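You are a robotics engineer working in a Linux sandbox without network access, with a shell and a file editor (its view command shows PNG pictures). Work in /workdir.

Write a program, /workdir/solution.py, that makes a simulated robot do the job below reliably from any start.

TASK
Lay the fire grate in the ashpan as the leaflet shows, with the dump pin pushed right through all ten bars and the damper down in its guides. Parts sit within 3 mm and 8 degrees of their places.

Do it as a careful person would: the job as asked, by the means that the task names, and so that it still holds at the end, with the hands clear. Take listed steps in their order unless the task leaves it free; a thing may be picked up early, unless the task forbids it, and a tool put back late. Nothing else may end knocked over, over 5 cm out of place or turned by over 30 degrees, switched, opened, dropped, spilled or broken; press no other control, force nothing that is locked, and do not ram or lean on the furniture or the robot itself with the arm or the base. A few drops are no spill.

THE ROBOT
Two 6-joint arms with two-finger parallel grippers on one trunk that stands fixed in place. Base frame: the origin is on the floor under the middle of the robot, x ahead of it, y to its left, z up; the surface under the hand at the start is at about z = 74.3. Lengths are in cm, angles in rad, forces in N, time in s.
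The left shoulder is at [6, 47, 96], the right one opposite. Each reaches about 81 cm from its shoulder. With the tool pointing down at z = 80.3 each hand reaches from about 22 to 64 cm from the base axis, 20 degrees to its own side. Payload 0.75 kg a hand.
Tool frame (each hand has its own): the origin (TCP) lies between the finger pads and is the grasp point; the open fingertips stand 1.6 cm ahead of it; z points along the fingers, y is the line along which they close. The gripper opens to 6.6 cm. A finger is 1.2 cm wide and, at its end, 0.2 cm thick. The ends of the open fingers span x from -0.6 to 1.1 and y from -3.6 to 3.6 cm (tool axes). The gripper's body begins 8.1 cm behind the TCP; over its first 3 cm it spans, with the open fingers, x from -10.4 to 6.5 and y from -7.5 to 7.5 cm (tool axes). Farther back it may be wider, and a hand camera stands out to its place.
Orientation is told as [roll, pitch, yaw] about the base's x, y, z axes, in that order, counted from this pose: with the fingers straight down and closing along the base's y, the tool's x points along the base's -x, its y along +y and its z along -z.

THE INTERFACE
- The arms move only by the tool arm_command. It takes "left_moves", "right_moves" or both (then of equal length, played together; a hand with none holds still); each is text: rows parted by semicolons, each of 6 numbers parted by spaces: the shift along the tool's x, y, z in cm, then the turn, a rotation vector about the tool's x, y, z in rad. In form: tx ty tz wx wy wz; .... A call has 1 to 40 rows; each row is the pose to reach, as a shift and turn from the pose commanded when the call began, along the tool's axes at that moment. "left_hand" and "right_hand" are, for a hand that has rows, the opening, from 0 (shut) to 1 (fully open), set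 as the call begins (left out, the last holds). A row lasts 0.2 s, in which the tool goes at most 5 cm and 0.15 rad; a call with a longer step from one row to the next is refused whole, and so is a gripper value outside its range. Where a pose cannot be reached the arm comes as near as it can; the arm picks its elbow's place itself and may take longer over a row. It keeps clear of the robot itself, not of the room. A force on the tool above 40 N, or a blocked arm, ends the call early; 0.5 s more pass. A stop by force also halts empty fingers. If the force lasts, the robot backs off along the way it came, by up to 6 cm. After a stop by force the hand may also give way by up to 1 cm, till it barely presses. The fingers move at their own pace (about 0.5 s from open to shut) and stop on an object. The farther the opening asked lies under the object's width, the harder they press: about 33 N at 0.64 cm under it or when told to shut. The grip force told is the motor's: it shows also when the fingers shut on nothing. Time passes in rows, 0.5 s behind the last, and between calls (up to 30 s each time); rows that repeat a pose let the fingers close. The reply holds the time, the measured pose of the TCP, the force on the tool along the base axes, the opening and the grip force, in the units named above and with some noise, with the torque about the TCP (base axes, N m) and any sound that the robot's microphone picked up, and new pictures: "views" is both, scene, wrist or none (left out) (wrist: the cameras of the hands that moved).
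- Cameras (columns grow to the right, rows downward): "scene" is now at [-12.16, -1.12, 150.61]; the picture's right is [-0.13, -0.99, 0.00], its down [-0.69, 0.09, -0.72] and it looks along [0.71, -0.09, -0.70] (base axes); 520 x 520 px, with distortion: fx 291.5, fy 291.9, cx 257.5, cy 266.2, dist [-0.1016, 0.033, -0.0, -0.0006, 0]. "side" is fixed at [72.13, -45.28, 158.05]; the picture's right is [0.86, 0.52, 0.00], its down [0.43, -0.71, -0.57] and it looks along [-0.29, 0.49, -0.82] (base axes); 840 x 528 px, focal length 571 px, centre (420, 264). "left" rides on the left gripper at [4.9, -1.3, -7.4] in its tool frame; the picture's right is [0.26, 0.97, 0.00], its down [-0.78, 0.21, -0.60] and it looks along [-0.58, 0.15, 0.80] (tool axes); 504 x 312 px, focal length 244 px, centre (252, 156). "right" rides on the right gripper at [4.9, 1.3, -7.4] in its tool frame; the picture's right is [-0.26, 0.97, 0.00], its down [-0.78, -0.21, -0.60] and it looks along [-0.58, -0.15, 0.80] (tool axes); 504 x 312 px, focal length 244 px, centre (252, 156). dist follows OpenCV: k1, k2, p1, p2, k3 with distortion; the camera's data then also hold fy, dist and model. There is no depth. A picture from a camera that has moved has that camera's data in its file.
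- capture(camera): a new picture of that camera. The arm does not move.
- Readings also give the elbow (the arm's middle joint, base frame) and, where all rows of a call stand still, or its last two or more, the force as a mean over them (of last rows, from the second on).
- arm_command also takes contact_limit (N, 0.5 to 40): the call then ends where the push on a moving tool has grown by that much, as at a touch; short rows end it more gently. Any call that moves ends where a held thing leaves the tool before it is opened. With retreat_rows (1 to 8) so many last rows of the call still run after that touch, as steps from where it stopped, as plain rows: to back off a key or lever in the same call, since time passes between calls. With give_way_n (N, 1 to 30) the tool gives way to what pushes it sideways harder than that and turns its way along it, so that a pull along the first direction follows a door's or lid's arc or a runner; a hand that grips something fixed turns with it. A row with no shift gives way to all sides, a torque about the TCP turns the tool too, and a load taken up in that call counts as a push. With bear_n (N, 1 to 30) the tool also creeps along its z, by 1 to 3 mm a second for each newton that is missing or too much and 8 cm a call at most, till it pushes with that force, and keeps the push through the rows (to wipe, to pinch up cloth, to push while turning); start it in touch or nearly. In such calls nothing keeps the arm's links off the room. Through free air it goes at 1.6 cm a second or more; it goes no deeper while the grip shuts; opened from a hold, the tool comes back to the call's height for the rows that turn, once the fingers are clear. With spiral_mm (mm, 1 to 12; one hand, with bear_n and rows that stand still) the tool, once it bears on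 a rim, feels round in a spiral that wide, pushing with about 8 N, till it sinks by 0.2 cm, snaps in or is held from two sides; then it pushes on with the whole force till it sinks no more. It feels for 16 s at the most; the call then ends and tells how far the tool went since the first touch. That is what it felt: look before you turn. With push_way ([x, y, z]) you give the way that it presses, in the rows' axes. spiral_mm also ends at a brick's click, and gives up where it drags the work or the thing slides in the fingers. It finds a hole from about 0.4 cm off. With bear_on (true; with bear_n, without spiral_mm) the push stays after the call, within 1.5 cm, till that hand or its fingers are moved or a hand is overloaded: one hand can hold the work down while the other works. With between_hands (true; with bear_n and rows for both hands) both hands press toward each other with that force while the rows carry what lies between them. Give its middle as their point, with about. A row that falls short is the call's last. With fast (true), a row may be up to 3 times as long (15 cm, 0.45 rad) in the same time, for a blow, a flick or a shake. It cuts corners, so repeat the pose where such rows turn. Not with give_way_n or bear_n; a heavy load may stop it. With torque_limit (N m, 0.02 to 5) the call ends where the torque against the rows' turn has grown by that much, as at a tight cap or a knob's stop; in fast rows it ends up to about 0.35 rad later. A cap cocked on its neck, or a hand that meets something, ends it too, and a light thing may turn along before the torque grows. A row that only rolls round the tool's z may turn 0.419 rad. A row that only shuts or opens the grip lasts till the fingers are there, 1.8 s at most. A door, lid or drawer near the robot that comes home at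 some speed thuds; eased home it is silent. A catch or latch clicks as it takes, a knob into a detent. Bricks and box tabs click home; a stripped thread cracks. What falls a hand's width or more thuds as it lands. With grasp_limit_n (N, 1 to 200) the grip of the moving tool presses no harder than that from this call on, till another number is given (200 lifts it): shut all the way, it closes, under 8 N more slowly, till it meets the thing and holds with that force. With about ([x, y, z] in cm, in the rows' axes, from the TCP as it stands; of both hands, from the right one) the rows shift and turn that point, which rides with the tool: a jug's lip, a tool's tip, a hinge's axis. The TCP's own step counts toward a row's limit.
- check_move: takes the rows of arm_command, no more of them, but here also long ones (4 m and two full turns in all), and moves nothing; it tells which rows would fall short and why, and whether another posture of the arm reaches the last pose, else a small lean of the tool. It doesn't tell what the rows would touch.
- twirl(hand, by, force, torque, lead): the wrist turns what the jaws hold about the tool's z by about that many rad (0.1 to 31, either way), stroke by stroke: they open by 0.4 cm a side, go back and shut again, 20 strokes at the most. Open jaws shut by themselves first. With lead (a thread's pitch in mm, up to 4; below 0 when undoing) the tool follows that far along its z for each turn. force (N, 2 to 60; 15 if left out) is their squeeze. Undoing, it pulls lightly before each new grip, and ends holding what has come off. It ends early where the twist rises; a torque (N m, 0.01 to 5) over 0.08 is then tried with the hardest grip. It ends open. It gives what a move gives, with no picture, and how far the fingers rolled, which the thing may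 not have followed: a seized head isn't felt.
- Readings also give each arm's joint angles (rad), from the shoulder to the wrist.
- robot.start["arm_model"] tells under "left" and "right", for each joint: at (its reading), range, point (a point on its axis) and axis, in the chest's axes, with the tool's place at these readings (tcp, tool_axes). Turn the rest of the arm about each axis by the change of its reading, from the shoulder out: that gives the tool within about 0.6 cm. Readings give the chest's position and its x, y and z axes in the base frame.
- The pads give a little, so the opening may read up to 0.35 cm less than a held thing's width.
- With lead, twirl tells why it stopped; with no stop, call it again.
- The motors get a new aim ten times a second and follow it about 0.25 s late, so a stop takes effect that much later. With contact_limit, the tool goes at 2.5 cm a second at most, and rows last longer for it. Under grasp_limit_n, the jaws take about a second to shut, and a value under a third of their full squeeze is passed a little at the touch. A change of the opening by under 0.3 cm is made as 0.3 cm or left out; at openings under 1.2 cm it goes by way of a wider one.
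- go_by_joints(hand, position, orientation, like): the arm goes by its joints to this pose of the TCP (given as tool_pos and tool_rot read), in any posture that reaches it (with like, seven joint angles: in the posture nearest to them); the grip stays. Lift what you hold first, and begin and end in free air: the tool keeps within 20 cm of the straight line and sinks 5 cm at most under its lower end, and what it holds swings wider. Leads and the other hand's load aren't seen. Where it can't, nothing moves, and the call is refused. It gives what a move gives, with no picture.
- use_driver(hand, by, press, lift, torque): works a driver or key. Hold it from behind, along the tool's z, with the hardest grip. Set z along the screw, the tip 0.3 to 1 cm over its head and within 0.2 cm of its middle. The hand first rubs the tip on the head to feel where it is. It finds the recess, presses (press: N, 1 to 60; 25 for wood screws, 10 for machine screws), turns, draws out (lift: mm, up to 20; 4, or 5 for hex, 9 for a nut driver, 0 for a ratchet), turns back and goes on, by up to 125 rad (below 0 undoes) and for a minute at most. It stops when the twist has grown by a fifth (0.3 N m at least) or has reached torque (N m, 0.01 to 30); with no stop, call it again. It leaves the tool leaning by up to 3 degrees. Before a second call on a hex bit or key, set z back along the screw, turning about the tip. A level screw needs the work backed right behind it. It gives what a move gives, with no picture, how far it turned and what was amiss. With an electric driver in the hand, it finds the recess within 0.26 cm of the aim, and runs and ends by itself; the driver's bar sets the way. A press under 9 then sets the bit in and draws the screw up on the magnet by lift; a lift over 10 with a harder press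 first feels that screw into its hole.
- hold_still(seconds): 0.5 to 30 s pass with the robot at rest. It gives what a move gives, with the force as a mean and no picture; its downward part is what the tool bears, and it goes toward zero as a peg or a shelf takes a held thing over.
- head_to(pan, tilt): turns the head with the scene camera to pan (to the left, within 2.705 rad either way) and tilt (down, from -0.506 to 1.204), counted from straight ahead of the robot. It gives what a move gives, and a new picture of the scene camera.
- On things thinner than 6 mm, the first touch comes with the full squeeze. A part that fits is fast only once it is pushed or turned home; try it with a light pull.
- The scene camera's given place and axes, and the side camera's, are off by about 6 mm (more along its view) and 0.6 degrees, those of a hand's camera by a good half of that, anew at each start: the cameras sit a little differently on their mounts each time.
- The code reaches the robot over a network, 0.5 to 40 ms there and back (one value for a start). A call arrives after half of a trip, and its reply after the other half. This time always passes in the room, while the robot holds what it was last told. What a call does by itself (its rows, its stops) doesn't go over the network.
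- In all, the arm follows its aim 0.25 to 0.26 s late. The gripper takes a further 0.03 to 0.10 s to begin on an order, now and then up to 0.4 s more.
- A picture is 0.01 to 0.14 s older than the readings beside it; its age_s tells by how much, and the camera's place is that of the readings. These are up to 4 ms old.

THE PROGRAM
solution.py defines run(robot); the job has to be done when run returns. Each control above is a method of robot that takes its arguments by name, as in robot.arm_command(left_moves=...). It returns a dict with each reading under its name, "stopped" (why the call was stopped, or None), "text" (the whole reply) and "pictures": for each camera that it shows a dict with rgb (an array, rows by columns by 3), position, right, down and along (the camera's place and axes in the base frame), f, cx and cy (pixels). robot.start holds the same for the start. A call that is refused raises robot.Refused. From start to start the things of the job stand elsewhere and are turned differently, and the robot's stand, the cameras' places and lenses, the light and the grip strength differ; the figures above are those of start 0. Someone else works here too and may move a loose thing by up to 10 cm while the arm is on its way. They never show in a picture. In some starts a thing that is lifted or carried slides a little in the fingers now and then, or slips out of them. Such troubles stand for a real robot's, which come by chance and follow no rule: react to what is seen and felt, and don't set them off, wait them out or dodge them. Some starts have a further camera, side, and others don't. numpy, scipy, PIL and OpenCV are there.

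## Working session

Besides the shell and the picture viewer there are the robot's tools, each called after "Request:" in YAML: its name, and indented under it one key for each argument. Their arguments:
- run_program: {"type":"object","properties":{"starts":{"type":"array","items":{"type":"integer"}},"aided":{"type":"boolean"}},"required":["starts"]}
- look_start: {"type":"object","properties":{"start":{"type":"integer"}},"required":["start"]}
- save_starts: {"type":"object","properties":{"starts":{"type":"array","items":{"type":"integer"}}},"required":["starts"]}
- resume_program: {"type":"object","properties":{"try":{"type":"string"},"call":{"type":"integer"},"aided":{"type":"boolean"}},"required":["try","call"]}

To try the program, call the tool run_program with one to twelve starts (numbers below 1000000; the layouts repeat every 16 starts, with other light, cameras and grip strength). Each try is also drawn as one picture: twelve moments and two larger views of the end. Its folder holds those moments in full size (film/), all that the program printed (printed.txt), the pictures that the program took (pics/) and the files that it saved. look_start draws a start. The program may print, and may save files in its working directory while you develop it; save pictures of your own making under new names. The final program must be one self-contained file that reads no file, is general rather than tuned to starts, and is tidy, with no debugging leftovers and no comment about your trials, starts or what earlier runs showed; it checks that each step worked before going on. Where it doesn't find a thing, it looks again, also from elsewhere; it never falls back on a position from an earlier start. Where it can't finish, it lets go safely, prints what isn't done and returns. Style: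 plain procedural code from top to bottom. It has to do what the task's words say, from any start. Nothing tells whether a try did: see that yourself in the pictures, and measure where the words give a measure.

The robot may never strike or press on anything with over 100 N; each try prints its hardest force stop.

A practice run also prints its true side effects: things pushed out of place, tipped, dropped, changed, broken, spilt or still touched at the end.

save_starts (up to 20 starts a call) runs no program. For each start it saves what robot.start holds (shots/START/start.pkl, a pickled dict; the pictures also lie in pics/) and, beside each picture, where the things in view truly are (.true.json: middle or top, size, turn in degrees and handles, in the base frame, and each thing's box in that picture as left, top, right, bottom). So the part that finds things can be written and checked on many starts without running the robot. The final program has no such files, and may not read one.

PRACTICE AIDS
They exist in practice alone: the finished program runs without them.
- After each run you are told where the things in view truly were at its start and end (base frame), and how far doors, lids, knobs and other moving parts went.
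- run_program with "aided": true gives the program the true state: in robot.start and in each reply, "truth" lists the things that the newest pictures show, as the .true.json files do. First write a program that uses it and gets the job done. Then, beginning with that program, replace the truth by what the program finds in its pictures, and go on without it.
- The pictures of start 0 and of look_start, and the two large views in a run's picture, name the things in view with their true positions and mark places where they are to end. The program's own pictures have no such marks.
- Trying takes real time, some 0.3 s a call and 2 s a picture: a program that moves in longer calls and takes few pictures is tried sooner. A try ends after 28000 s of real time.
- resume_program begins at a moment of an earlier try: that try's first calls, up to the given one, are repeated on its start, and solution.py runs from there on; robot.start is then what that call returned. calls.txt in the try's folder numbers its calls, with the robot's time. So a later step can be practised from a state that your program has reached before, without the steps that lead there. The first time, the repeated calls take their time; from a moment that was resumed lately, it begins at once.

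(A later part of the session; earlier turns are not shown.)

```bash
cd /workdir && cat src/g_grips.py
```

```text
# ---------------------------------------------------------------- grips and plans


def grips_across(closing, heading, points, leans, width, spare, cost, short=0.0):
    """Grips that close along one axis of a part, the fingertips at one of the points.

    The fingers come along heading, turned about the closing axis by one of the leans (degrees).
    Each point is its place and what that adds to the cost. Spare is the opening beyond the width
    (in a tight place the least opening has to do), and short how far from the point the tips may
    come to rest on what the part lies on.
    """
    grips = []
    for (point, extra), lean, way in product(points, np.radians(leans), BOTH):
        along = turn(closing * lean) @ heading
        axes = np.c_[np.cross(closing * way, along), closing * way, along]
        grips.append(Record(tool=pose(point, axes) @ pose(-TIP), width=width, opening=width + spare,
                            least=width + min(spare, 0.8), short=short, rock=np.eye(4),
                            cost=cost + extra + 0.6 * lean ** 2))
    return grips


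def varied(record, **changes):
    return Record(**{**vars(record), **changes})


def rocked(grips, axis, foot, angles):
    """The grips, each coming at a slant. The closing fingers rock the part round on its foot."""
    sweeps = 4 * np.linalg.norm(foot) * np.abs(angles)
    return [varied(grip, rock=pose(foot) @ turned(axis * angle) @ pose(-foot),
                   opening=grip.opening + sweep, least=grip.least + sweep,
                   cost=grip.cost + 2 + 4 * abs(angle))
            for grip, (angle, sweep) in product(grips, zip(angles, sweeps))]


def spots(axis, offsets, rest):
    return [(axis * offset + rest, 0.12 * offset ** 2) for offset in offsets]


LEANS = (-52, -45, -38, -30, -20, -10, 0, 10, 20, 30, 38, 45, 52)
THREE_TEETH = 2 * NOTCH_PITCH + 0.7


def bar_grips():
    offsets = (-4.8, -4, -3, -2, -1, 0, 1, 2, 3, 4, 4.8)
    grips = grips_across(Y, -Z, spots(X, offsets, 0.25 * Z), LEANS, 0.8, 1.5, 0)
    grips += grips_across(Y, Z, spots(X, (-4, -2.5, 0, 2.5, 4), -0.1 * Z), LEANS[::2], 0.75, 1.5, 2)
    for side in BOTH:
        for depth, leans in ((0.4, (-10, 0, 10)), (0.2, (-38, -24, 24, 38))):
            grips += grips_across(Z, side * Y, spots(X, offsets[1::2], depth * side * Y), leans,
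                                  2.4, 1.0, 2.8 - 2 * depth, 0.4)
    return grips


def bearer_grips():
    teeth = np.array([-2, -1, 0, 1, 2]) * NOTCH_PITCH
    grips = grips_across(X, -Z, spots(Y, teeth, -0.5 * Z), LEANS, 0.6, 1.6, 0)
    grips += grips_across(X, Z, spots(Y, teeth[::2], -0.6 * Z), LEANS[::2], 0.6, 1.6, 2)
    for height, leans in ((0.9, LEANS[3:-3]), (1.05, LEANS[:3] + LEANS[-3:])):
        grips += grips_across(Y, -Z, spots(Y, teeth, height * Z), leans, THREE_TEETH, 0.65, 2)
    for side in BOTH:
        for depth, leans in ((0.35, (-10, 0, 10)), (0.15, (-38, -24, 24, 38))):
            grips += grips_across(Z, side * X, spots(Y, teeth, depth * side * X), leans,
                                  3.8, 1.0, 2.8 - 2 * depth, 0.4)
    return grips


def pin_grips():
    grips = []
    for roll in np.arange(24) * np.pi / 12:
        closing, heading = turn(Y * roll) @ X, turn(Y * roll) @ -Z
        grips += grips_across(closing, heading, [(0.45 * heading - 10 * Y, 0)],
                              (10, 20, 30, 40), 1.6, 1.4, 0, 0.15)
        grips += grips_across(closing, heading, [(0.3 * heading - 3.5 * Y, 0)],
                              (-40, -20, 0, 20), 0.48, 1.5, 2, 0.15)
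    return grips


def damper_grips():
    by_faces = grips_across(X, -Z, spots(Y, (-3, -1.8, 1.8, 3), 1.1 * Z), LEANS, 0.3, 1.7, 0.5)
    grips = by_faces + grips_across(X, Z, spots(Y, (-2, 2), -1.0 * Z), LEANS[::2], 0.3, 1.7, 2)
    for roll in np.arange(24) * np.pi / 12:
        closing, heading = turn(X * roll) @ Y, turn(X * roll) @ -Z
        grips += grips_across(closing, heading, [(0.6 * Z - 1.4 * X + 0.7 * heading, 0)],
                              (0, -15, -30, -45, -58), 1.4, 1.5, 0)
        grips += grips_across(closing, X, [(0.6 * Z - 0.9 * X, 0)], (0,), 1.4, 1.5, 1)[:1]
    for side in BOTH:
        grips += grips_across(Z, side * X, spots(Y, (-4, -2, 0, 2, 4), 0.55 * side * X), LEANS[::2],
                              4.4, 1.2, 2)
    return grips + rocked(by_faces, Y, -2.2 * Z, (0.25, 0.4, 0.5))


def flat_teeth_grips(side, offsets):
    """Grips on three teeth of a bearer that lies on this side."""
    over_the_back = -side * np.array([20, 30, 38])
    return [grip for point, leans in ((0.25 * side * X + 1.5 * Z, LEANS), (1.7 * Z, over_the_back),
                                      (2.05 * Z, over_the_back))
            for grip in grips_across(Y, side * X, spots(Y, offsets, point), leans, THREE_TEETH,
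                                     0.65, 2 * point[2] + 0.5, 0.35)]


def end_grips(kind):
    """Grips near the ends of a flat bearer. They wouldn't carry it, but serve to drag it."""
    grips = []
    for side, end in product(BOTH, BOTH) if kind == "bearer" else ():
        grips += flat_teeth_grips(side, [4 * end * NOTCH_PITCH])
        for along, width in ((3 * NOTCH_PITCH, 3.8), (4 * NOTCH_PITCH, 3.8), (9.3, 1.1)):
            grips += grips_across(Z, side * X, [(0.15 * side * X + end * along * Y, 0)], LEANS,
                                  width, 1.0, 8, 0.4)
    return grips


def awkward_grips(kind):
    """Grips that only serve to get a fallen part out of a tight or far place."""
    angles, grips = (-0.7, -0.45, -0.25, 0.25, 0.45, 0.7), []
    for side in BOTH if kind == "bar" else ():
        grips += rocked(grips_across(Y, -side * Z, spots(X, (-3, 0, 3), 0.4 * side * Z), LEANS[::2],
                                     0.8, 1.0, 0, 0.2), X, -0.6 * side * Z, angles)
        grips += grips_across(Y, -side * Z, spots(X, (-3, 0, 3), 0.6 * side * Z), LEANS[2:-2],
                              0.8, 0.45, 3)
    for side in BOTH if kind == "bearer" else ():
        teeth = np.arange(-3, 4) * NOTCH_PITCH
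        grips += rocked(grips_across(X, -side * Z, spots(Y, teeth[1::2], 0.9 * side * Z),
                                     LEANS[::2], 0.6, 1.0, 0, 0.2), Y, -1.5 * side * Z, angles)
        grips += flat_teeth_grips(side, teeth)
    for roll in np.arange(24) * np.pi / 12 if kind == "pin" else ():
        closing, heading = turn(Y * roll) @ X, turn(Y * roll) @ -Z
        grips += grips_across(closing, heading, spots(Y, (-3.5, 0, 3.5), 0.25 * heading - 3 * Y),
                              (-20, 0, 20), 0.48, 0.45, 3, 0.15)
    return grips


def possible(kind, grips):
    """The grips in which the open hand is clear of the part itself."""
    return [grip for grip in grips if grip.opening <= FULL_OPENING and gap(
        finger_bodies(grip.tool, grip.opening) + [(HANDS[side], grip.tool) for side in BOTH],
        [(SHAPES[kind], inverse(grip.rock))], 0.1) >= 0.1]


GRIPS = {kind: possible(kind, grips) for kind, grips in dict(
    bar=bar_grips(), bearer=bearer_grips(), pin=pin_grips(), damper=damper_grips()).items()}
AWKWARD_GRIPS = {kind: possible(kind, awkward_grips(kind)) for kind in GRIPS}
END_GRIPS = {kind: possible(kind, end_grips(kind)) for kind in GRIPS}

# The seats in the pan's frame, and where each kind of part hovers before it goes in.
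SEATS = dict(bearer=[pose((x, 0, 4.07)) for x in (4, -4)],
             bar=[pose((0, side * (k + 0.5) * NOTCH_PITCH, 5.77))
                  for side in BOTH for k in range(5)],
             pin=[pose((0, 0.2, 5.78))], damper=[pose((-6.97, 0, 2.7))])
HOVER = dict(bearer=5.0 * Z, bar=3.0 * Z, pin=-21.5 * Y, damper=4.6 * Z - 0.8 * X)
STANDOFF = 3.0  # how far back from a grip the fingers wait and look
RELEASE_SPARE = 0.55
HAND_OVER_COST = 4


def backed(tool, distance):
    return tool @ pose(-Z * distance)


def tool_on(job, thing, grip):
    """Where the tool has to stand to close on the part with this grip."""
    return place_of(job, thing) @ grip.rock @ grip.tool


def releases(kind):
    """The poses, in a seat's frame, in which a part may be let go, each with its cost."""
    if kind == "pin":
        return [(turned(Y * roll), 0) for roll in np.arange(24) * np.pi / 12]
    if kind == "damper":
        return [(pose(Z * 0.1), 0)]
    heights = (0.15,) if kind == "bearer" else (0.25, 0.55)
    rolls = (0,) if kind == "bearer" else (0, -0.13, 0.13)
    return [(pose(Z * height, turn(X * roll) @ turn(Z * yaw)), height + 15 * abs(roll))
            for height, roll, yaw in product(heights, rolls, (0, np.pi))]


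def crowding(arm, tools, opening, around):
    """A cost for the lack of room round the hand at these poses: inf where it would touch."""
    fingers = gap([body for tool in tools for body in finger_bodies(tool, opening)], around, 0.35)
    if fingers < 0.04:
        return np.inf
    hand = gap([(HANDS[arm.side], tool) for tool in tools], around, 1.5)
    return np.inf if hand < 0.4 else 5 * (0.35 - fingers) + 1.5 * (1.5 - hand)


def reach_cost(arm, tools):
    """The strain at the worst of the poses; inf if the wrist would have to flip between them."""
    joints = np.array([joints_for(arm, tool) for tool in tools])
    if np.abs(np.diff(joints, axis=0)).max() > 1.5:
        return np.inf
    return max(strain(arm, tool) for tool in tools)


def pick_choices(job, thing, grips):
    """The hands and grips that reach the part, with their costs. A held part has just its own."""
    if thing.on in job.arms:
        grip = varied(thing.on.grip, tool=inverse(own_pose(thing)))
        return [Record(arm=thing.on, grip=grip, cost=0, roll=thing.on.joints[5], crowding=0)]
    choices = []
    for arm, grip in product(job.arms, grips):
        tool = tool_on(job, thing, grip)
        if tool[2, 2] < -0.45:
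            cost = reach_cost(arm, [tool, backed(tool, STANDOFF), raised(tool, 4)]) + grip.cost
            roll = joints_for(arm, tool)[5]
            cost += sum(2 * (tried is grip) + (tried.width == grip.width) for tried in thing.missed)
            choices.append(Record(arm=arm, grip=grip, cost=cost + 0.15 * abs(roll), roll=roll,
                                  crowding=None))
    return [choice for choice in choices if choice.cost < np.inf]


def pick_crowding(job, thing, pick):
    """The cost of the lack of room for a pick. Where there is little, the hand opens less."""
    if pick.crowding is None:
        grip, tool = pick.grip, tool_on(job, thing, pick.grip)
        tools = [backed(tool, back) for back in (grip.short, 1, 2, STANDOFF)]
        pick.crowding, pick.opening = min(
            (crowding(pick.arm, tools, opening, obstacles(job, thing)) + extra, opening)
            for opening, extra in ((grip.opening, 0), (grip.least, 1)))
    return pick.crowding


def best_pick(job, thing):
    """The most upright of the easy ways to take the part, whatever is to follow, or None."""
    picks = pick_choices(job, thing, GRIPS[thing.kind] + AWKWARD_GRIPS[thing.kind])
    for pick in picks:
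        pick.cost += 6 * (1 + tool_on(job, thing, pick.grip)[2, 2])
    return cheapest(picks, lambda pick: pick_crowding(job, thing, pick))


def way_in(job, kind, seat, release, grip):
    """The tool's poses from the hover to where it lets go."""
    frame = place_of(job, job.pan) @ seat
    hover = pose(HOVER[kind], release[:3, :3])
    return [frame @ nudged(hover, between(hover, release) * share) @ grip.tool
            for share in (0, 0.5, 1)]


def put_choices(job, kind, seat, arm, grip):
    """The releases that the arm can reach with this grip, with their costs."""
    choices = []
    for release, cost in releases(kind):
        if (release @ grip.tool)[2, 2] < -0.5:
            tools = way_in(job, kind, seat, release, grip)
            cost += reach_cost(arm, tools + [backed(tools[-1], STANDOFF)])
            cost += 0.3 * (1 + tools[-1][2, 2])
            choices.append(Record(arm=arm, grip=grip, release=release, cost=cost,
                                  roll=joints_for(arm, tools[-1])[5]))
    return [choice for choice in choices if choice.cost < np.inf]


def put_crowding(job, thing, seat, put):
    tools = way_in(job, thing.kind, seat, put.release, put.grip)
    return crowding(put.arm, tools + [backed(tools[-1], 1)], put.grip.width + RELEASE_SPARE,
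                    obstacles(job, thing))


def meeting_cost(job, thing, plan):
    """Choose the pose in the air at which the part passes from one hand to the other."""
    giver, taker, given, taken = plan.pick.arm, plan.put.arm, plan.pick.grip, plan.put.grip
    coming = [body for back in (0, 1.5, STANDOFF, 2 * STANDOFF)
              for body in hand_bodies(taker, backed(taken.tool, back), taken.opening)]
    apart = gap(hand_bodies(giver, given.tool, given.opening), coming, 2)
    if apart < 0.8:
        return np.inf
    up = -unit(given.tool[:3, 2] + taken.tool[:3, 2])
    left = unit(given.tool[:3, 2] - taken.tool[:3, 2]) * giver.side
    best, level = np.inf, np.array([np.cross(left, up), left, up])
    for yaw, pitch, roll in product((0, -0.5, 0.5), (-0.25, -0.6, 0.15), (0, -0.25, 0.25)):
        axes = turn(Z * yaw) @ turn(Y * pitch) @ turn(X * roll) @ level
        lowest = (thing.shape.dots @ axes[2]).min()
        place = pose((-4, -0.7 * job.board[1, 3], max(12, 9.5 - lowest)), axes)
        cost = 0.3 * (abs(yaw) + abs(roll)) + sum(
            reach_cost(arm, [backed(place @ grip.tool, back) for back in (0, 2 * STANDOFF)])
            + 4 * max(0, (place @ grip.tool)[2, 2] + 0.5)
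            for arm, grip in ((giver, given), (taker, taken)))
        if cost < best:
            best, plan.meeting = cost, place
    return best + 1.5 * (2 - apart)


def cheapest(choices, extra_cost, most=40):
    """The choice whose cost and extra cost are least together. The extra is slow to reckon."""
    best, feasible = None, 0
    for choice in sorted(choices, key=lambda c: c.cost):
        if choice.cost >= (best.cost if best else np.inf) or feasible >= most:
            break
        choice.cost += extra_cost(choice)
        feasible += choice.cost < np.inf
        if choice.cost < (best.cost if best else np.inf):
            best = choice
    return best


def put_options(job, thing, seat, arms):
    """The best way into the seat for each hand and grip that has one."""
    puts = [cheapest(put_choices(job, thing.kind, seat, arm, grip),
                     lambda put: put_crowding(job, thing, seat, put))
            for arm, grip in product(arms, GRIPS[thing.kind])]
    return [put for put in puts if put]


def plan_for(job, thing, seat):
    """The best way to bring the part to the seat, by one hand or from hand to hand, or None."""
    def crowded(plan):
        cost = pick_crowding(job, thing, plan.pick)
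        return cost + put_crowding(job, thing, seat, plan.put) if cost < np.inf else cost

    picks = pick_choices(job, thing, GRIPS[thing.kind])
    plans = [Record(pick=pick, put=put, cost=pick.cost + put.cost + 0.3 * abs(pick.roll - put.roll))
             for pick in picks for put in put_choices(job, thing.kind, seat, pick.arm, pick.grip)]
    direct = cheapest(plans, crowded)
    if direct and direct.cost < HAND_OVER_COST + 3:
        return direct
    picks = [pick for pick in picks if pick_crowding(job, thing, pick) < np.inf]
    puts = put_options(job, thing, seat, [arm for arm in job.arms
                                          if any(pick.arm is not arm for pick in picks)])
    pairs = [Record(pick=pick, put=put,
                    cost=pick.cost + pick.crowding + put.cost + put.grip.cost + HAND_OVER_COST)
             for pick in picks for put in puts if put.arm is not pick.arm
             and -0.65 < pick.grip.tool[:3, 2] @ put.grip.tool[:3, 2] < 0.55]
    handed = cheapest(pairs, lambda plan: meeting_cost(job, thing, plan))
    return min(filter(None, (direct, handed)), key=lambda plan: plan.cost, default=None)


def slides_of(job, thing):
    """For each clear way along the ground, the distance after which the part is best to take."""
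    place, around, slides = place_of(job, thing), obstacles(job, thing), []
    length = unit(place[:3, thing.shape.half.argmax()] * (1, 1, 0))
    least = gap([(thing.shape, raised(place, 0.4))], around, 0) - 0.15
    for way in (length, -length, np.cross(Z, length), np.cross(length, Z)):
        best = Record(cost=np.inf)
        for distance in np.arange(1.5, 15.1, 1.5):
            moved = pose(way * distance) @ place
            if gap([(thing.shape, raised(moved, 0.4))], around, 0) < least or moved[0, 3] < -17:
                break
            set_place(job, thing, moved, None, ON_THE_BOARD)
            pick = best_pick(job, thing)
            if pick and pick.cost + 0.1 * distance < best.cost:
                best = Record(way=way, distance=distance, cost=pick.cost + 0.1 * distance)
        slides += [best] * bool(best.cost < np.inf)
    set_place(job, thing, place, None, spread(0.08, 0.015))
    return slides


def drag_for(job, thing, slides):
    """How a hand can best drag a part by its end along one of the slides, or None."""
    def crowded(drag):
        tool = raised(tool_on(job, thing, drag.grip), 0.4)
        along = [pose(drag.shift * share) @ tool for share in np.linspace(0, 1, 9)]
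        return (pick_crowding(job, thing, drag) + reach_cost(drag.arm, along)
                + crowding(drag.arm, along, drag.grip.width + RELEASE_SPARE, obstacles(job, thing)))

    return cheapest([varied(pick, shift=slide.way * slide.distance, cost=pick.cost + slide.cost)
                     for pick in pick_choices(job, thing, END_GRIPS[thing.kind])
                     for slide in slides], crowded)


def push_for(job, thing, slides):
    """How shut fingers can best push a part along one of the slides, or None.
    A finger's broad back meets the middle of the part's rear face, so that it doesn't veer."""
    def crowded(push):
        down = [backed(push.tool, back) for back in (0, 1.5, STANDOFF)]
        along = [pose(push.shift * share) @ push.tool for share in np.linspace(0, 1, 9)]
        return (crowding(push.arm, down, 0, obstacles(job))
                + crowding(push.arm, along, 0, obstacles(job, thing)))

    dots, pushes = apply(place_of(job, thing), thing.shape.dots), []
    leans = (-0.45, -0.25, 0, 0.25, 0.45)
    for slide, arm, way, pitch, roll in product(slides, job.arms, BOTH, leans, leans):
        rear = dots[dots @ slide.way < (dots @ slide.way).min() + 0.15]
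        tip = (rear.min(0) + rear.max(0)) / 2 - 1.3 * slide.way
        tip[2] = dots[:, 2].min() + 0.5
        axes = turn(Z * (np.arctan2(slide.way[1], slide.way[0]) + way * np.pi / 2))
        tool = pose(tip, axes @ turn((roll, pitch, 0)) @ FINGERS_DOWN) @ pose(-TIP)
        shift = slide.way * (slide.distance + 1)
        cost = reach_cost(arm, [backed(tool, STANDOFF), tool, pose(shift) @ tool]) + slide.cost
        pushes.append(Record(arm=arm, tool=tool, shift=shift, cost=cost + pitch ** 2 + roll ** 2))
    return cheapest(pushes, crowded)
```

```bash
cd /workdir && cat src/h_skills.py src/z_run.py
```

```text
# ---------------------------------------------------------------- handling

ON_THE_BOARD = spread((0.3, 0.3, 0.05), (0.01, 0.01, 0.03))
JUST_GRASPED = spread((0.12, 0.03, 0.12), (0.02, 0.04, 0.01))
SLIPPED = spread((0.6, 0.03, 0.6), (0.08, 0.25, 0.03))


def spot(job, eyes, thing, doubt, shaded=False):
    """Look for a part near where it should be, once more with this much more doubt if need be.
    False, and the part counts as lost, if the pictures show that it isn't there. In the hand's
    shade less of its outline has to show."""
    views, errors, covariance = [snap(job, arm) for arm in eyes], job.errors.copy(), job.covariance
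    for more, needed in [(0, SEEN), (1, SEEN + 0.1)] + [(0, SEEN - 0.15)] * shaded:
        job.errors[:], job.covariance = errors, covariance.copy()
        loosen(job, thing, more * doubt)
        absorb(job, views)
        if thing.shown < 20 or thing.share >= needed:
            return True
    thing.lost = True
    return False


def gripping(arm):
    return max(arm.grip.width - 0.45, 0.08) < arm.opening < arm.grip.width + 0.3


def holding(job, eyes, thing):
    """Whether the part is still in its hand, and the arm free. Measures its place there anew."""
    return gripping(thing.on) and not thing.on.halted and spot(job, eyes, thing, SLIPPED)


def grasp(job, thing, arm, grip, opening):
    """Close the hand on a part that lies or is held out. If that fails, the hand backs off."""
    def goal(back):
        return backed(tool_on(job, thing, grip), back)

    def fail():
        set_opening(job, arm, opening)
        glide(job, arm, backed(tool_pose(arm), STANDOFF))
        thing.missed.append(grip)
        return False

    offered, around = thing.on in job.arms, obstacles(job, thing)
    rest = 0.1 * sum(gap(finger_bodies(goal(back), opening), around, 0) < 0
                     for back in np.arange(0.1, grip.short + 0.01, 0.1))
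    backs = [2 * STANDOFF] * offered + [STANDOFF, 1.4, rest]
    if not travel(job, arm, goal(backs[0]), opening):
        thing.missed.append(grip)
        return False
    for back in backs[1:]:
        if not spot(job, [arm], thing, SLIPPED if offered else ON_THE_BOARD, not offered):
            return fail()
        glide(job, arm, goal(back))
        settle(job, arm, goal(back) @ pose(TIP), pose(TIP),
               (0.12 + 0.1 * back, 0.12 + grip.short / 3, 0.12 + 0.2 * back + grip.short / 3,
                0.03, 0.05, 0.02))
    if arm.halted and np.linalg.norm(miss(arm, goal(rest))[:3]) > 0.4:
        return fail()
    arm.halted = False
    set_opening(job, arm, 0)
    arm.grip = grip
    if not gripping(arm):
        thing.lost = True
        return fail()
    pinched = pose(apply(grip.tool, TIP))
    ideal = inverse(grip.tool) @ pinched
    found = inverse(tool_pose(arm)) @ tool_on(job, thing, grip) @ ideal
    held = nudged(ideal, between(ideal, found) * (1, 0, 1, 0, 1, 0)) @ inverse(pinched)
    set_place(job, thing, tool_pose(arm) @ held, arm, JUST_GRASPED)
    return True


def lift(job, thing):
    arm, place = thing.on, place_of(job, thing)
    height = next((height for height in (4, 6, 8)
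                   if gap([(thing.shape, raised(place, height))], obstacles(job), 1.2) >= 1.2), 10)
    glide(job, arm, raised(tool_pose(arm), height), 0.6)
    loosen(job, thing, CARRIED)
    return holding(job, [arm], thing)


def carry(job, thing, goal):
    return travel(job, thing.on, goal @ inverse(own_pose(thing)))


def steer(job, thing, goal, tolerance=None, point=(0, 0, 0)):
    """Bring the held part straight to the goal, and a point of it within the tolerances, if any."""
    arm, held = thing.on, own_pose(thing)
    if glide(job, arm, goal @ inverse(held)) and tolerance is not None:
        settle(job, arm, goal @ pose(point), held @ pose(point), tolerance)


def let_go(job, thing, place, on):
    """Open the hand a little and back it off. The part is then expected at this place."""
    arm = thing.on
    set_opening(job, arm, max(arm.opening + 0.2 + RELEASE_SPARE, 1.3))
    set_place(job, thing, place, on, spread(0.12, 0.02))
    glide(job, arm, backed(tool_pose(arm), STANDOFF), 0.6)


def hand_over(job, thing, plan):
    giver, taker, grip = plan.pick.arm, plan.put.arm, plan.put.grip
    park(job, taker)
    if not (carry(job, thing, plan.meeting) and holding(job, [giver], thing)
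            and grasp(job, thing, taker, grip, grip.opening)):
        return False
    set_opening(job, giver, giver.grip.opening)
    glide(job, giver, backed(tool_pose(giver), 2 * STANDOFF), 0.6)
    loosen(job, thing, CARRIED)
    return holding(job, [giver, taker], thing)


def resting_axes(job, thing):
    """Ways to lay a held part down, each with its cost: on a face, or else much as it is held."""
    axes, along = place_of(job, thing)[:3, :3], thing.shape.half.argmax()
    length = axes[:, along]
    as_held = turn(-Z * np.arctan2(length[1], length[0])) @ axes
    level = turn(Y * np.arcsin(length[2])) @ as_held
    faces = [turn(X * quarter * np.pi / 2) @ np.roll(np.eye(3), -along, 0) for quarter in range(4)]
    return [(turn(Z * eighth * np.pi / 4) @ lean, cost + 0.5 * np.abs(lean[2]) @ thing.shape.half)
            for lean, cost in [*((face, 0) for face in faces), (level, 1.5), (as_held, 4)]
            for eighth in range(8)]


def regrip_cost(place, puts, around):
    """What it costs to take a part from this place with a grip that can put it in."""
    def crowded(pick):
        return crowding(pick.arm, [pick.tool], pick.opening, around)

    picks = [Record(arm=put.arm, tool=place @ put.grip.tool, opening=put.grip.opening,
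                    cost=put.cost + put.grip.cost) for put in puts]
    for pick in picks:
        pick.cost += strain(pick.arm, pick.tool) if pick.tool[2, 2] < -0.6 else np.inf
    best = cheapest(picks, crowded, 3)
    return min(best.cost if best else np.inf, HAND_OVER_COST + 3)


def set_down(job, thing, seat=None):
    """Lay a held part on a free patch of the board, if possible so that one hand can then take it
    to the seat. There it has to be found anew."""
    def awkward(choice):
        room = gap([(thing.shape, raised(choice.place, 0.7))], around, 0.9)
        if room < 0.2:
            return np.inf
        tools = [backed(choice.place @ tool, back) for back in (0, STANDOFF)]
        cost = 4 * (0.9 - room) + crowding(arm, tools, arm.opening + 1, around)
        return cost + regrip_cost(choice.place, puts, around) if cost < np.inf else cost

    arm, tool, around = thing.on, inverse(own_pose(thing)), obstacles(job)
    puts = [] if seat is None else put_options(job, thing, seat, job.arms)
    choices = []
    for (axes, cost), x, y, up in product(resting_axes(job, thing), (-12.5, -10, 0, 9.5),
                                          range(-20, 21, 5), (0.2, 0.6)):
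        place = pose((x, y, up - (thing.shape.dots @ axes[2]).min()), axes)
        on_board = (np.abs(apply(place, thing.shape.dots)[:, :2]) < (15, 26)).all()
        if on_board and (place @ tool)[2, 2] < -0.45:
            cost += reach_cost(arm, [place @ tool, raised(place @ tool, 5)]) + 3 * up
            choices.append(Record(place=place, cost=cost + 0.1 * np.linalg.norm(place[:2, 3])))
    best = cheapest(choices, awkward, 150)
    if best is None or not carry(job, thing, raised(best.place, 4)):
        return False
    steer(job, thing, best.place)
    let_go(job, thing, place_of(job, thing), None)
    thing.lost = True
    return True


def drag_free(job, thing, drag):
    """Drag a part along the ground by its end. It then has to be found anew."""
    if not grasp(job, thing, drag.arm, drag.grip, drag.opening):
        return False
    tool = tool_pose(drag.arm)
    for shift in (0.4 * Z, drag.shift + 0.4 * Z, drag.shift + 0.1 * Z):
        glide(job, drag.arm, pose(shift) @ tool, 0.4)
    let_go(job, thing, place_of(job, thing), None)
    thing.lost = True
    return not drag.arm.halted


def push_free(job, thing, push):
    """Push a part along the ground with the shut fingers. It then has to be found anew."""
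    arm, tool = push.arm, push.tool
    if not travel(job, arm, backed(tool, 2 * STANDOFF), FULL_OPENING):
        return False
    for back in (STANDOFF, 1, 0):
        absorb(job, [snap(job, arm)])
        glide(job, arm, backed(tool, back), opening=0.1)
        settle(job, arm, backed(tool, back) @ pose(TIP), pose(TIP),
               (0.2, 0.2, 0.15 + 0.2 * back, 1, 1, 1))
    for share in (1 / 3, 2 / 3, 1):
        glide(job, arm, pose(push.shift * share) @ tool, 0.4)
    pushed = pose(push.shift - unit(push.shift)) @ place_of(job, thing)
    set_place(job, thing, pushed, None, ON_THE_BOARD)
    thing.lost = True
    return glide(job, arm, backed(pose(-0.5 * unit(push.shift)) @ tool_pose(arm), 2 * STANDOFF))


def post_watcher(job, arm, target, wish, tools):
    """Bring the free hand's camera to watch the other at work. Gives the cameras to use."""
    watcher, target = other(job, arm), apply(place_of(job, job.pan), target)
    around = obstacles(job) + [body for tool in [*tools, tool_pose(arm)]
                               for body in laden_bodies(job, arm, joints_for(arm, tool))]
    for distance in (27, 32, 38):
        post = vantage(watcher, target, wish, distance, around, 3.5)
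        if post is not None:
            there = np.abs(miss(watcher, post)).max() < 0.5 and watcher.opening > 6
            if there or travel(job, watcher, post, FULL_OPENING):
                return [watcher, arm]
    park(job, watcher)
    return [arm]


def line_up(job, eyes, thing, goal, tolerance, point=(0, 0, 0)):
    """Look and steer in turn until a point of the held part is at the goal. False if it slipped."""
    for _ in range(3):
        if not holding(job, eyes, thing) or job.pan.credit < DISCREDITED:
            return False
        lack = between(place_of(job, thing) @ pose(point), goal() @ pose(point))
        if np.all(np.abs(lack) < 1.5 * np.array(tolerance)):
            break
        steer(job, thing, goal(), tolerance, point)
    return True


# Where a part hovers over its seat, where it is aimed, within what tolerances, and how far from
# the front the other hand watches.
STATIONS = dict(bearer=(5.0 * Z, 3.3 * Z, (0.07, 0.15, 0.2, 0.025, 0.04, 0.01), 0.55),
                bar=(3.2 * Z, 1.9 * Z, (0.15, 0.1, 0.2, 0.04, 0.025, 0.02), 0.1))


def lower_in(job, thing, seat, release):
    """Set a held bearer or bar down into its notches."""
    def goal(shift):
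        return place_of(job, job.pan) @ seat @ pose(shift, release[:3, :3])

    def height():
        return between(goal(release[:3, 3]), place_of(job, thing))[2]

    arm, (hover, aim, tolerance, ahead) = thing.on, STATIONS[thing.kind]
    tools = [goal(shift) @ inverse(own_pose(thing)) for shift in (hover + 3 * Z, 0 * Z)]
    if not carry(job, thing, goal(hover)):
        return False
    eyes = post_watcher(job, arm, (seat[0, 3], 0, 5.5), (ahead, -0.8 * arm.side, -0.6), tools)
    for _ in range(3):
        if not line_up(job, eyes, thing, lambda: goal(aim), tolerance):
            return False
        trail = arm.trail
        steer(job, thing, goal(release[:3, 3]))
        for limit in (1.5, 1.0, 0.6):
            if 0.15 < height() < limit:
                steer(job, thing, goal(release[:3, 3]))
        if not holding(job, eyes, thing):
            return False
        if height() < 0.5:
            seated = place_of(job, job.pan) @ seat @ turned(Z * turn_of(release[:3, :3])[2])
            let_go(job, thing, seated, job.pan)
            return spot(job, eyes, thing, spread(0.5, 0.1))
        arm.trail = trail
        glide(job, arm, raised(tool_pose(arm), hover[2] - height() - release[2, 3]))
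        loosen(job, thing, CARRIED)
    return False


def slide_damper(job, thing, seat, release):
    """Slide the held damper down its guides. It goes in tipped: the low corner feels its way down
    the pan's wall, which leads it behind the lip, and across to its guide, which centres it."""
    def corner(side):
        return np.array([0, 6 * side, -2.2])

    def goal(ahead, outward, height, tip):
        frame = pose(corner(side) + (ahead, outward * side, height), turn((-tip * side, -0.03, 0)))
        return place_of(job, job.pan) @ seat @ frame @ pose(-corner(side))

    def heights():
        here = inverse(place_of(job, job.pan) @ seat) @ place_of(job, thing)
        return apply(here, [corner(side), corner(-side)])[:, 2] + 2.2

    def feel(*stops):
        for stop in stops:
            steer(job, thing, goal(*stop))
            arm.trail = trail
        loosen(job, thing, spread(0.08, 0.025))
        return holding(job, eyes, thing)

    arm, side = thing.on, thing.on.side
    tools = [goal(-1, 0, height, 0) @ inverse(own_pose(thing)) for height in (8, 0)]
    if not carry(job, thing, goal(-1, -0.3, 4.7, 0.1)):
        return False
    eyes = post_watcher(job, arm, (seat[0, 3], 0, 5.5), (0.35, -0.8 * arm.side, -0.6), tools)
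    for _ in range(4):
        if not line_up(job, eyes, thing, lambda: goal(-0.35, -0.3, 4.4, 0.1),
                       (0.15, 0.12, 0.2, 0.02, 0.03, 0.008), corner(side)):
            return False
        trail = arm.trail
        if not feel((0.22, -0.3, 4.3, 0.1), (0.2, -0.3, 2.7, 0.1)):
            return False
        if heights()[0] < 3.2 and not feel((0.15, 0.3, 2.7, 0.1), (0.12, 0.25, 2.3, 0.02)):
            return False
        if heights().max() < 3.1 and not feel((0.03, 0, 1.2, 0), (0, 0, 0, 0)):
            return False
        if heights().max() < 0.9:
            let_go(job, thing, place_of(job, job.pan) @ seat, job.pan)
            return spot(job, eyes, thing, spread(0.5, 0.1))
        glide(job, arm, raised(tool_pose(arm), 4.7 - heights().min()))
        arm.trail, side = trail, -side
        loosen(job, thing, CARRIED)
    return False


PIN_POINT = 10.9 * Y
PIN_ENTRY = -9.0 * Y  # the first hole, from the pin's seat


def threaded(job, thing, seat):
    """Whether the pin's point has entered the hole in the pan's wall."""
    here = inverse(place_of(job, job.pan) @ seat) @ place_of(job, thing)
    hole = apply(inverse(here), PIN_ENTRY)
    lined_up = here[1, 1] > 0.9 and np.hypot(*hole[::2]) < 0.6
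    return thing.kind == "pin" and lined_up and hole[1] < PIN_POINT[1]


def push_pin(job, thing, seat, release):
    """Push the held pin through the pan's walls and the bars until its knob meets the wall.
    Where it catches, it is drawn back a little and tried with its point led another way."""
    def goal(short, wiggle=0 * Y):
        return (place_of(job, job.pan) @ seat @ pose(PIN_ENTRY, turn(wiggle))
                @ pose(-PIN_ENTRY - Y * short, release[:3, :3]))

    def lack():
        return between(place_of(job, thing), goal(0))[:3] @ goal(0)[:3, 1]

    def watched():
        if not threaded(job, thing, seat):
            return holding(job, eyes, thing)
        absorb(job, [snap(job, eye) for eye in eyes])
        return gripping(arm) and not arm.halted

    arm, begun = thing.on, threaded(job, thing, seat)
    if begun:
        axes = goal(0)[:3, :3].T @ place_of(job, thing)[:3, :3]
        release = release @ turned(Y * np.arctan2(axes[0, 2], axes[2, 2]))
    elif not carry(job, thing, goal(22)):
        return False
    eyes = post_watcher(job, arm, (0, -11, 6), (0.8, -0.3, -0.4),
                        [goal(short) @ inverse(own_pose(thing)) for short in (22, 10, 0)])
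    for short in () if begun else (21.3, 20.6, 20.6):
        if not holding(job, eyes, thing) or job.pan.credit < DISCREDITED:
            return False
        steer(job, thing, goal(short), (0.08, 0.2, 0.08, 0.012, 1, 0.012), PIN_POINT)
    stalls, wiggle, home = 0, 0 * Y, False
    while not home and watched():
        before, trail = lack(), arm.trail
        stride = 1.5 if before > 18 else 2.2
        short = max(before - stride, 0.9) if before > 1.8 else -0.3 - 0.1 * thing.failures
        steer(job, thing, goal(short, wiggle))
        home = short < 0 and lack() < 0.6
        if home:
            relax(job, arm, trail)
        elif lack() > (before + short) / 2:
            stalls, arm.trail = stalls + 1, trail
            wiggle = 0.02 * (X * np.cos(2.4 * stalls) + Z * np.sin(2.4 * stalls))
            steer(job, thing, goal(lack() + 0.8, wiggle) if stalls < 8 else goal(22))
            loosen(job, thing, CARRIED)
            loosen(job, job.pan, PUSHED / 4)
            if stalls == 8:
                return False
    if not threaded(job, thing, seat):
        return False
    let_go(job, thing, goal(0) if home else place_of(job, thing), job.pan)
    if home:
        set_place(job, thing, goal(0), job.pan, spread((0.04, 0.4, 0.04), 0.003))
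    look_at(job, arm, apply(place_of(job, thing), -PIN_POINT), (0.6, 0, -0.8), 17)
    return spot(job, eyes, thing, spread((0.1, 1, 0.3), 0.05))


# ---------------------------------------------------------------- the job


def survey(job, arm, distance):
    """Look at the hand's half of the board from several sides. That shows the arm's errors, and
    which parts aren't in their holders."""
    side = arm.side
    sights = (((-5, -14 * side, 1), (0.6, 0, -0.8), 6),
              ((-11, -10 * side, 1), (-0.1, 0.6 * side, -0.8), 0),
              ((0, -4 * side, 3), (0.2, 0.7 * side, -0.7), 0),
              ((7, -16 * side, 1), (0.7, 0, -0.7), 1),
              ((-3, -20 * side, 1), (0.4, 0.4 * side, -0.8), -1))
    views = [look_at(job, arm, target, wish, distance + more, UNKNOWN_ROOM, 3.0)
             for target, wish, more in sights]
    views = [view for view in views if view]
    if len(views) < 3 or not any(calibrate_mount(job, arm, views) > 0.85 for _ in range(3)):
        return False
    now, doubt = arm.joints, job.covariance.copy()
    for last_round in (False, False, True):
        job.covariance, counts = doubt.copy(), 0
        for view in views:
            arm.joints = view.joints
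            fade_rest(job, arm, np.ones(6))
            absorb(job, [view])
            counts += np.array([(t.shown, t.shown * t.share) for t in job.things])
        for thing, (shown, met) in zip(job.things, counts):
            thing.credit = 0
            if last_round and thing.pose[1, 3] * side < 3 and shown > 40 and met < 0.62 * shown:
                thing.lost = True
    arm.joints = now
    return sum(view.taken for view in views) >= 3


def set_up(job):
    """Find the board, and survey it with both hands' cameras."""
    for pan, tilt in ((0, 0.9), (0.25, 0.75), (-0.25, 1.05)):
        board = find_board(job.robot.head_to(pan=pan, tilt=tilt)["pictures"]["scene"])
        if board is not None:
            break
    else:
        return False
    place_kit(job, board)
    for arm in job.arms:
        reset_command(job, arm)
    for arm in job.arms:
        follow(job, arm, joint_path(arm, [arm.joints, parked(arm)]), FULL_OPENING)
    for arm in job.arms:
        free_arm(job, arm)
        if not (survey(job, arm, 24) or free_arm(job, arm) or survey(job, arm, 28)):
            return False
        park(job, arm)
    return True


def free_arm(job, arm):
    """Raise a hand clear that was stopped or still holds a part, and know its command again."""
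    if arm.halted or load_of(job, arm) and tool_pose(arm)[2, 3] < 14:
        arm.halted = False
        glide(job, arm, raised(tool_pose(arm), 5))
        arm.halted = False
    if arm.adrift and (load_of(job, arm) is None and park(job, arm) or tool_pose(arm)[2, 3] > 13):
        reset_command(job, arm)


def seat_of(job, thing):
    """The number of the seat that the part lies in, or None."""
    if thing.lost or thing.on in job.arms:
        return None
    for number, seat in enumerate(SEATS[thing.kind]):
        here = inverse(place_of(job, job.pan) @ seat) @ place_of(job, thing)
        alike = dict(pin=here[1, 1], damper=min(here[1, 1], here[2, 2])).get(
            thing.kind, min(abs(here[1, 1]), here[2, 2]))
        if np.linalg.norm(here[:3, 3]) < 0.27 and alike > np.cos(0.125):
            return number
    return None


def open_seats(job):
    """The seats that are still empty, in the leaflet's order, each with its kind of part."""
    taken = {(thing.kind, seat_of(job, thing)) for thing in job.things[1:]}
    return [(kind, seat) for kind, seats in SEATS.items() for number, seat in enumerate(seats)
            if (kind, number) not in taken]


def take_stock(job):
    """Free the arms, and search for the parts that slipped or are no longer where they were."""
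    for arm in job.arms:
        load = load_of(job, arm)
        if load and not gripping(arm):
            set_place(job, load, place_of(job, load), None, ON_THE_BOARD)
            load.lost = True
        free_arm(job, arm)
    covered = any(thing.kind == "bar" and thing.on is job.pan for thing in job.things)
    for thing in job.things:
        if thing.on is job.pan and (job.pan.lost or covered and thing.kind == "bearer"):
            thing.credit = 0
        thing.lost |= bool(thing.credit < DISCREDITED)
    for thing in job.things:
        if thing.lost and not thing.missing:
            found = search(job, thing)
            thing.missing = not found and thing.on not in job.arms
            if not found and thing.on in job.arms:
                set_down(job, thing)
            if found and thing is not job.pan and seat_of(job, thing) is not None:
                set_place(job, thing, place_of(job, thing), job.pan, spread(0.05, 0.01))


def choose_part(job, kind, seat):
    """The part to lay in this seat, and the plan for it. One that is held or lies on the pan
    goes first; then those on the seat's side of the board."""
    def in_the_way(thing):
        dots = apply(inverse(place_of(job, job.pan)) @ place_of(job, thing), thing.shape.dots)
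        return thing.on in job.arms or (np.abs(dots[:, :2]) < (6.7, 9)).all(1).any()

    near = Y * 12 * np.sign(seat[1, 3] or job.board[1, 3])
    loose = [t for t in job.things if t.kind == kind and not t.lost and seat_of(job, t) is None]
    loose.sort(key=lambda t: (t.on not in job.arms, not in_the_way(t),
                              np.linalg.norm(place_of(job, t)[:3, 3] - near) + 4 * t.failures))
    best = None, None
    for thing in loose:
        plan = plan_for(job, thing, seat)
        if plan and (best[1] is None or plan.cost < best[1].cost - 1):
            best = thing, plan
        if thing.on in job.arms or best[1] and (best[1].cost < 6 or in_the_way(best[0])):
            break
    return best


def lay(job, thing, seat, plan):
    """Carry out a plan, checking every step."""
    if thing.on not in job.arms:
        pick, begun = plan.pick, threaded(job, thing, seat)
        if other(job, pick.arm).opening < 6:
            park(job, other(job, pick.arm))
        if not grasp(job, thing, pick.arm, pick.grip, pick.opening):
            return False
        if not begun and not lift(job, thing):
            return False
        revised = plan_for(job, thing, seat)
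        if revised and (revised.put.arm is pick.arm or plan.put.arm is not pick.arm):
            plan = revised
    if plan.put.arm is not thing.on and not hand_over(job, thing, plan):
        return False
    put_in = dict(pin=push_pin, damper=slide_damper).get(thing.kind, lower_in)
    return put_in(job, thing, seat, plan.put.release) and seat_of(job, thing) is not None


def rescue(job, kind):
    """With no plan for any part of a kind, pick one up to lay it down better, or slide one to
    where it can be picked up. Failing that, search for all of them again."""
    loose = [t for t in job.things if t.kind == kind and seat_of(job, t) is None]
    for thing in sorted((t for t in loose if not t.lost), key=lambda t: t.failures):
        thing.failures += 1
        pick = best_pick(job, thing)
        if pick:
            return grasp(job, thing, pick.arm, pick.grip, pick.opening) and lift(job, thing)
        slides = slides_of(job, thing)
        for way_for, free in ((drag_for, drag_free), (push_for, push_free)):
            way = way_for(job, thing, slides)
            if way:
                return free(job, thing, way)
    for thing in loose:
        thing.lost, thing.missing = True, False
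    return False


def assemble(job):
    """Fill the seats in order until a last look round shows them all filled, or too much fails."""
    failures, inspected = 0, False
    while failures < 20:
        take_stock(job)
        if job.pan.lost:
            return
        if not open_seats(job):
            if inspected:
                return
            for y in (-6, 6):
                views_round(job, apply(place_of(job, job.pan), (-2, y, 5)), 24, 2)
            inspected = True
            continue
        kind, seat = open_seats(job)[0]
        thing, plan = choose_part(job, kind, seat)
        held = next((t for t in job.things if t.on in job.arms), None)
        inspected = False
        if held and (held is not thing or held.failures % 3 == 2):
            held.failures += 1
            failures += 1 if set_down(job, held, seat if held.kind == kind else None) else 4
        elif plan is None:
            failures += 1 if rescue(job, kind) else 4
        elif not lay(job, thing, seat, plan):
            failures, thing.failures = failures + 1, thing.failures + 1


def wind_up(job):
    """Put down whatever is still held, take the hands away, and tell how the job stands."""
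    for arm in job.arms:
        free_arm(job, arm)
        load = load_of(job, arm)
        if load and not set_down(job, load):
            drop = gap([(load.shape, place_of(job, load))], obstacles(job), 20)
            steer(job, load, raised(place_of(job, load), -drop))
            let_go(job, load, place_of(job, load), None)
    for arm in job.arms:
        free_arm(job, arm)
        park(job, arm)
    missing = [kind for kind, _ in open_seats(job)]
    if missing:
        print("Not done, still to be put in:",
              ", ".join(f"{kind} x {missing.count(kind)}" for kind in SEATS if kind in missing))
    else:
        print("The grate is laid, the pin pushed through and the damper down.")


def run(robot):
    job = new_job(robot)
    if not set_up(job):
        print("Not done: the kit's board could not be made out, so nothing was laid.")
        return
    assemble(job)
    wind_up(job)
```

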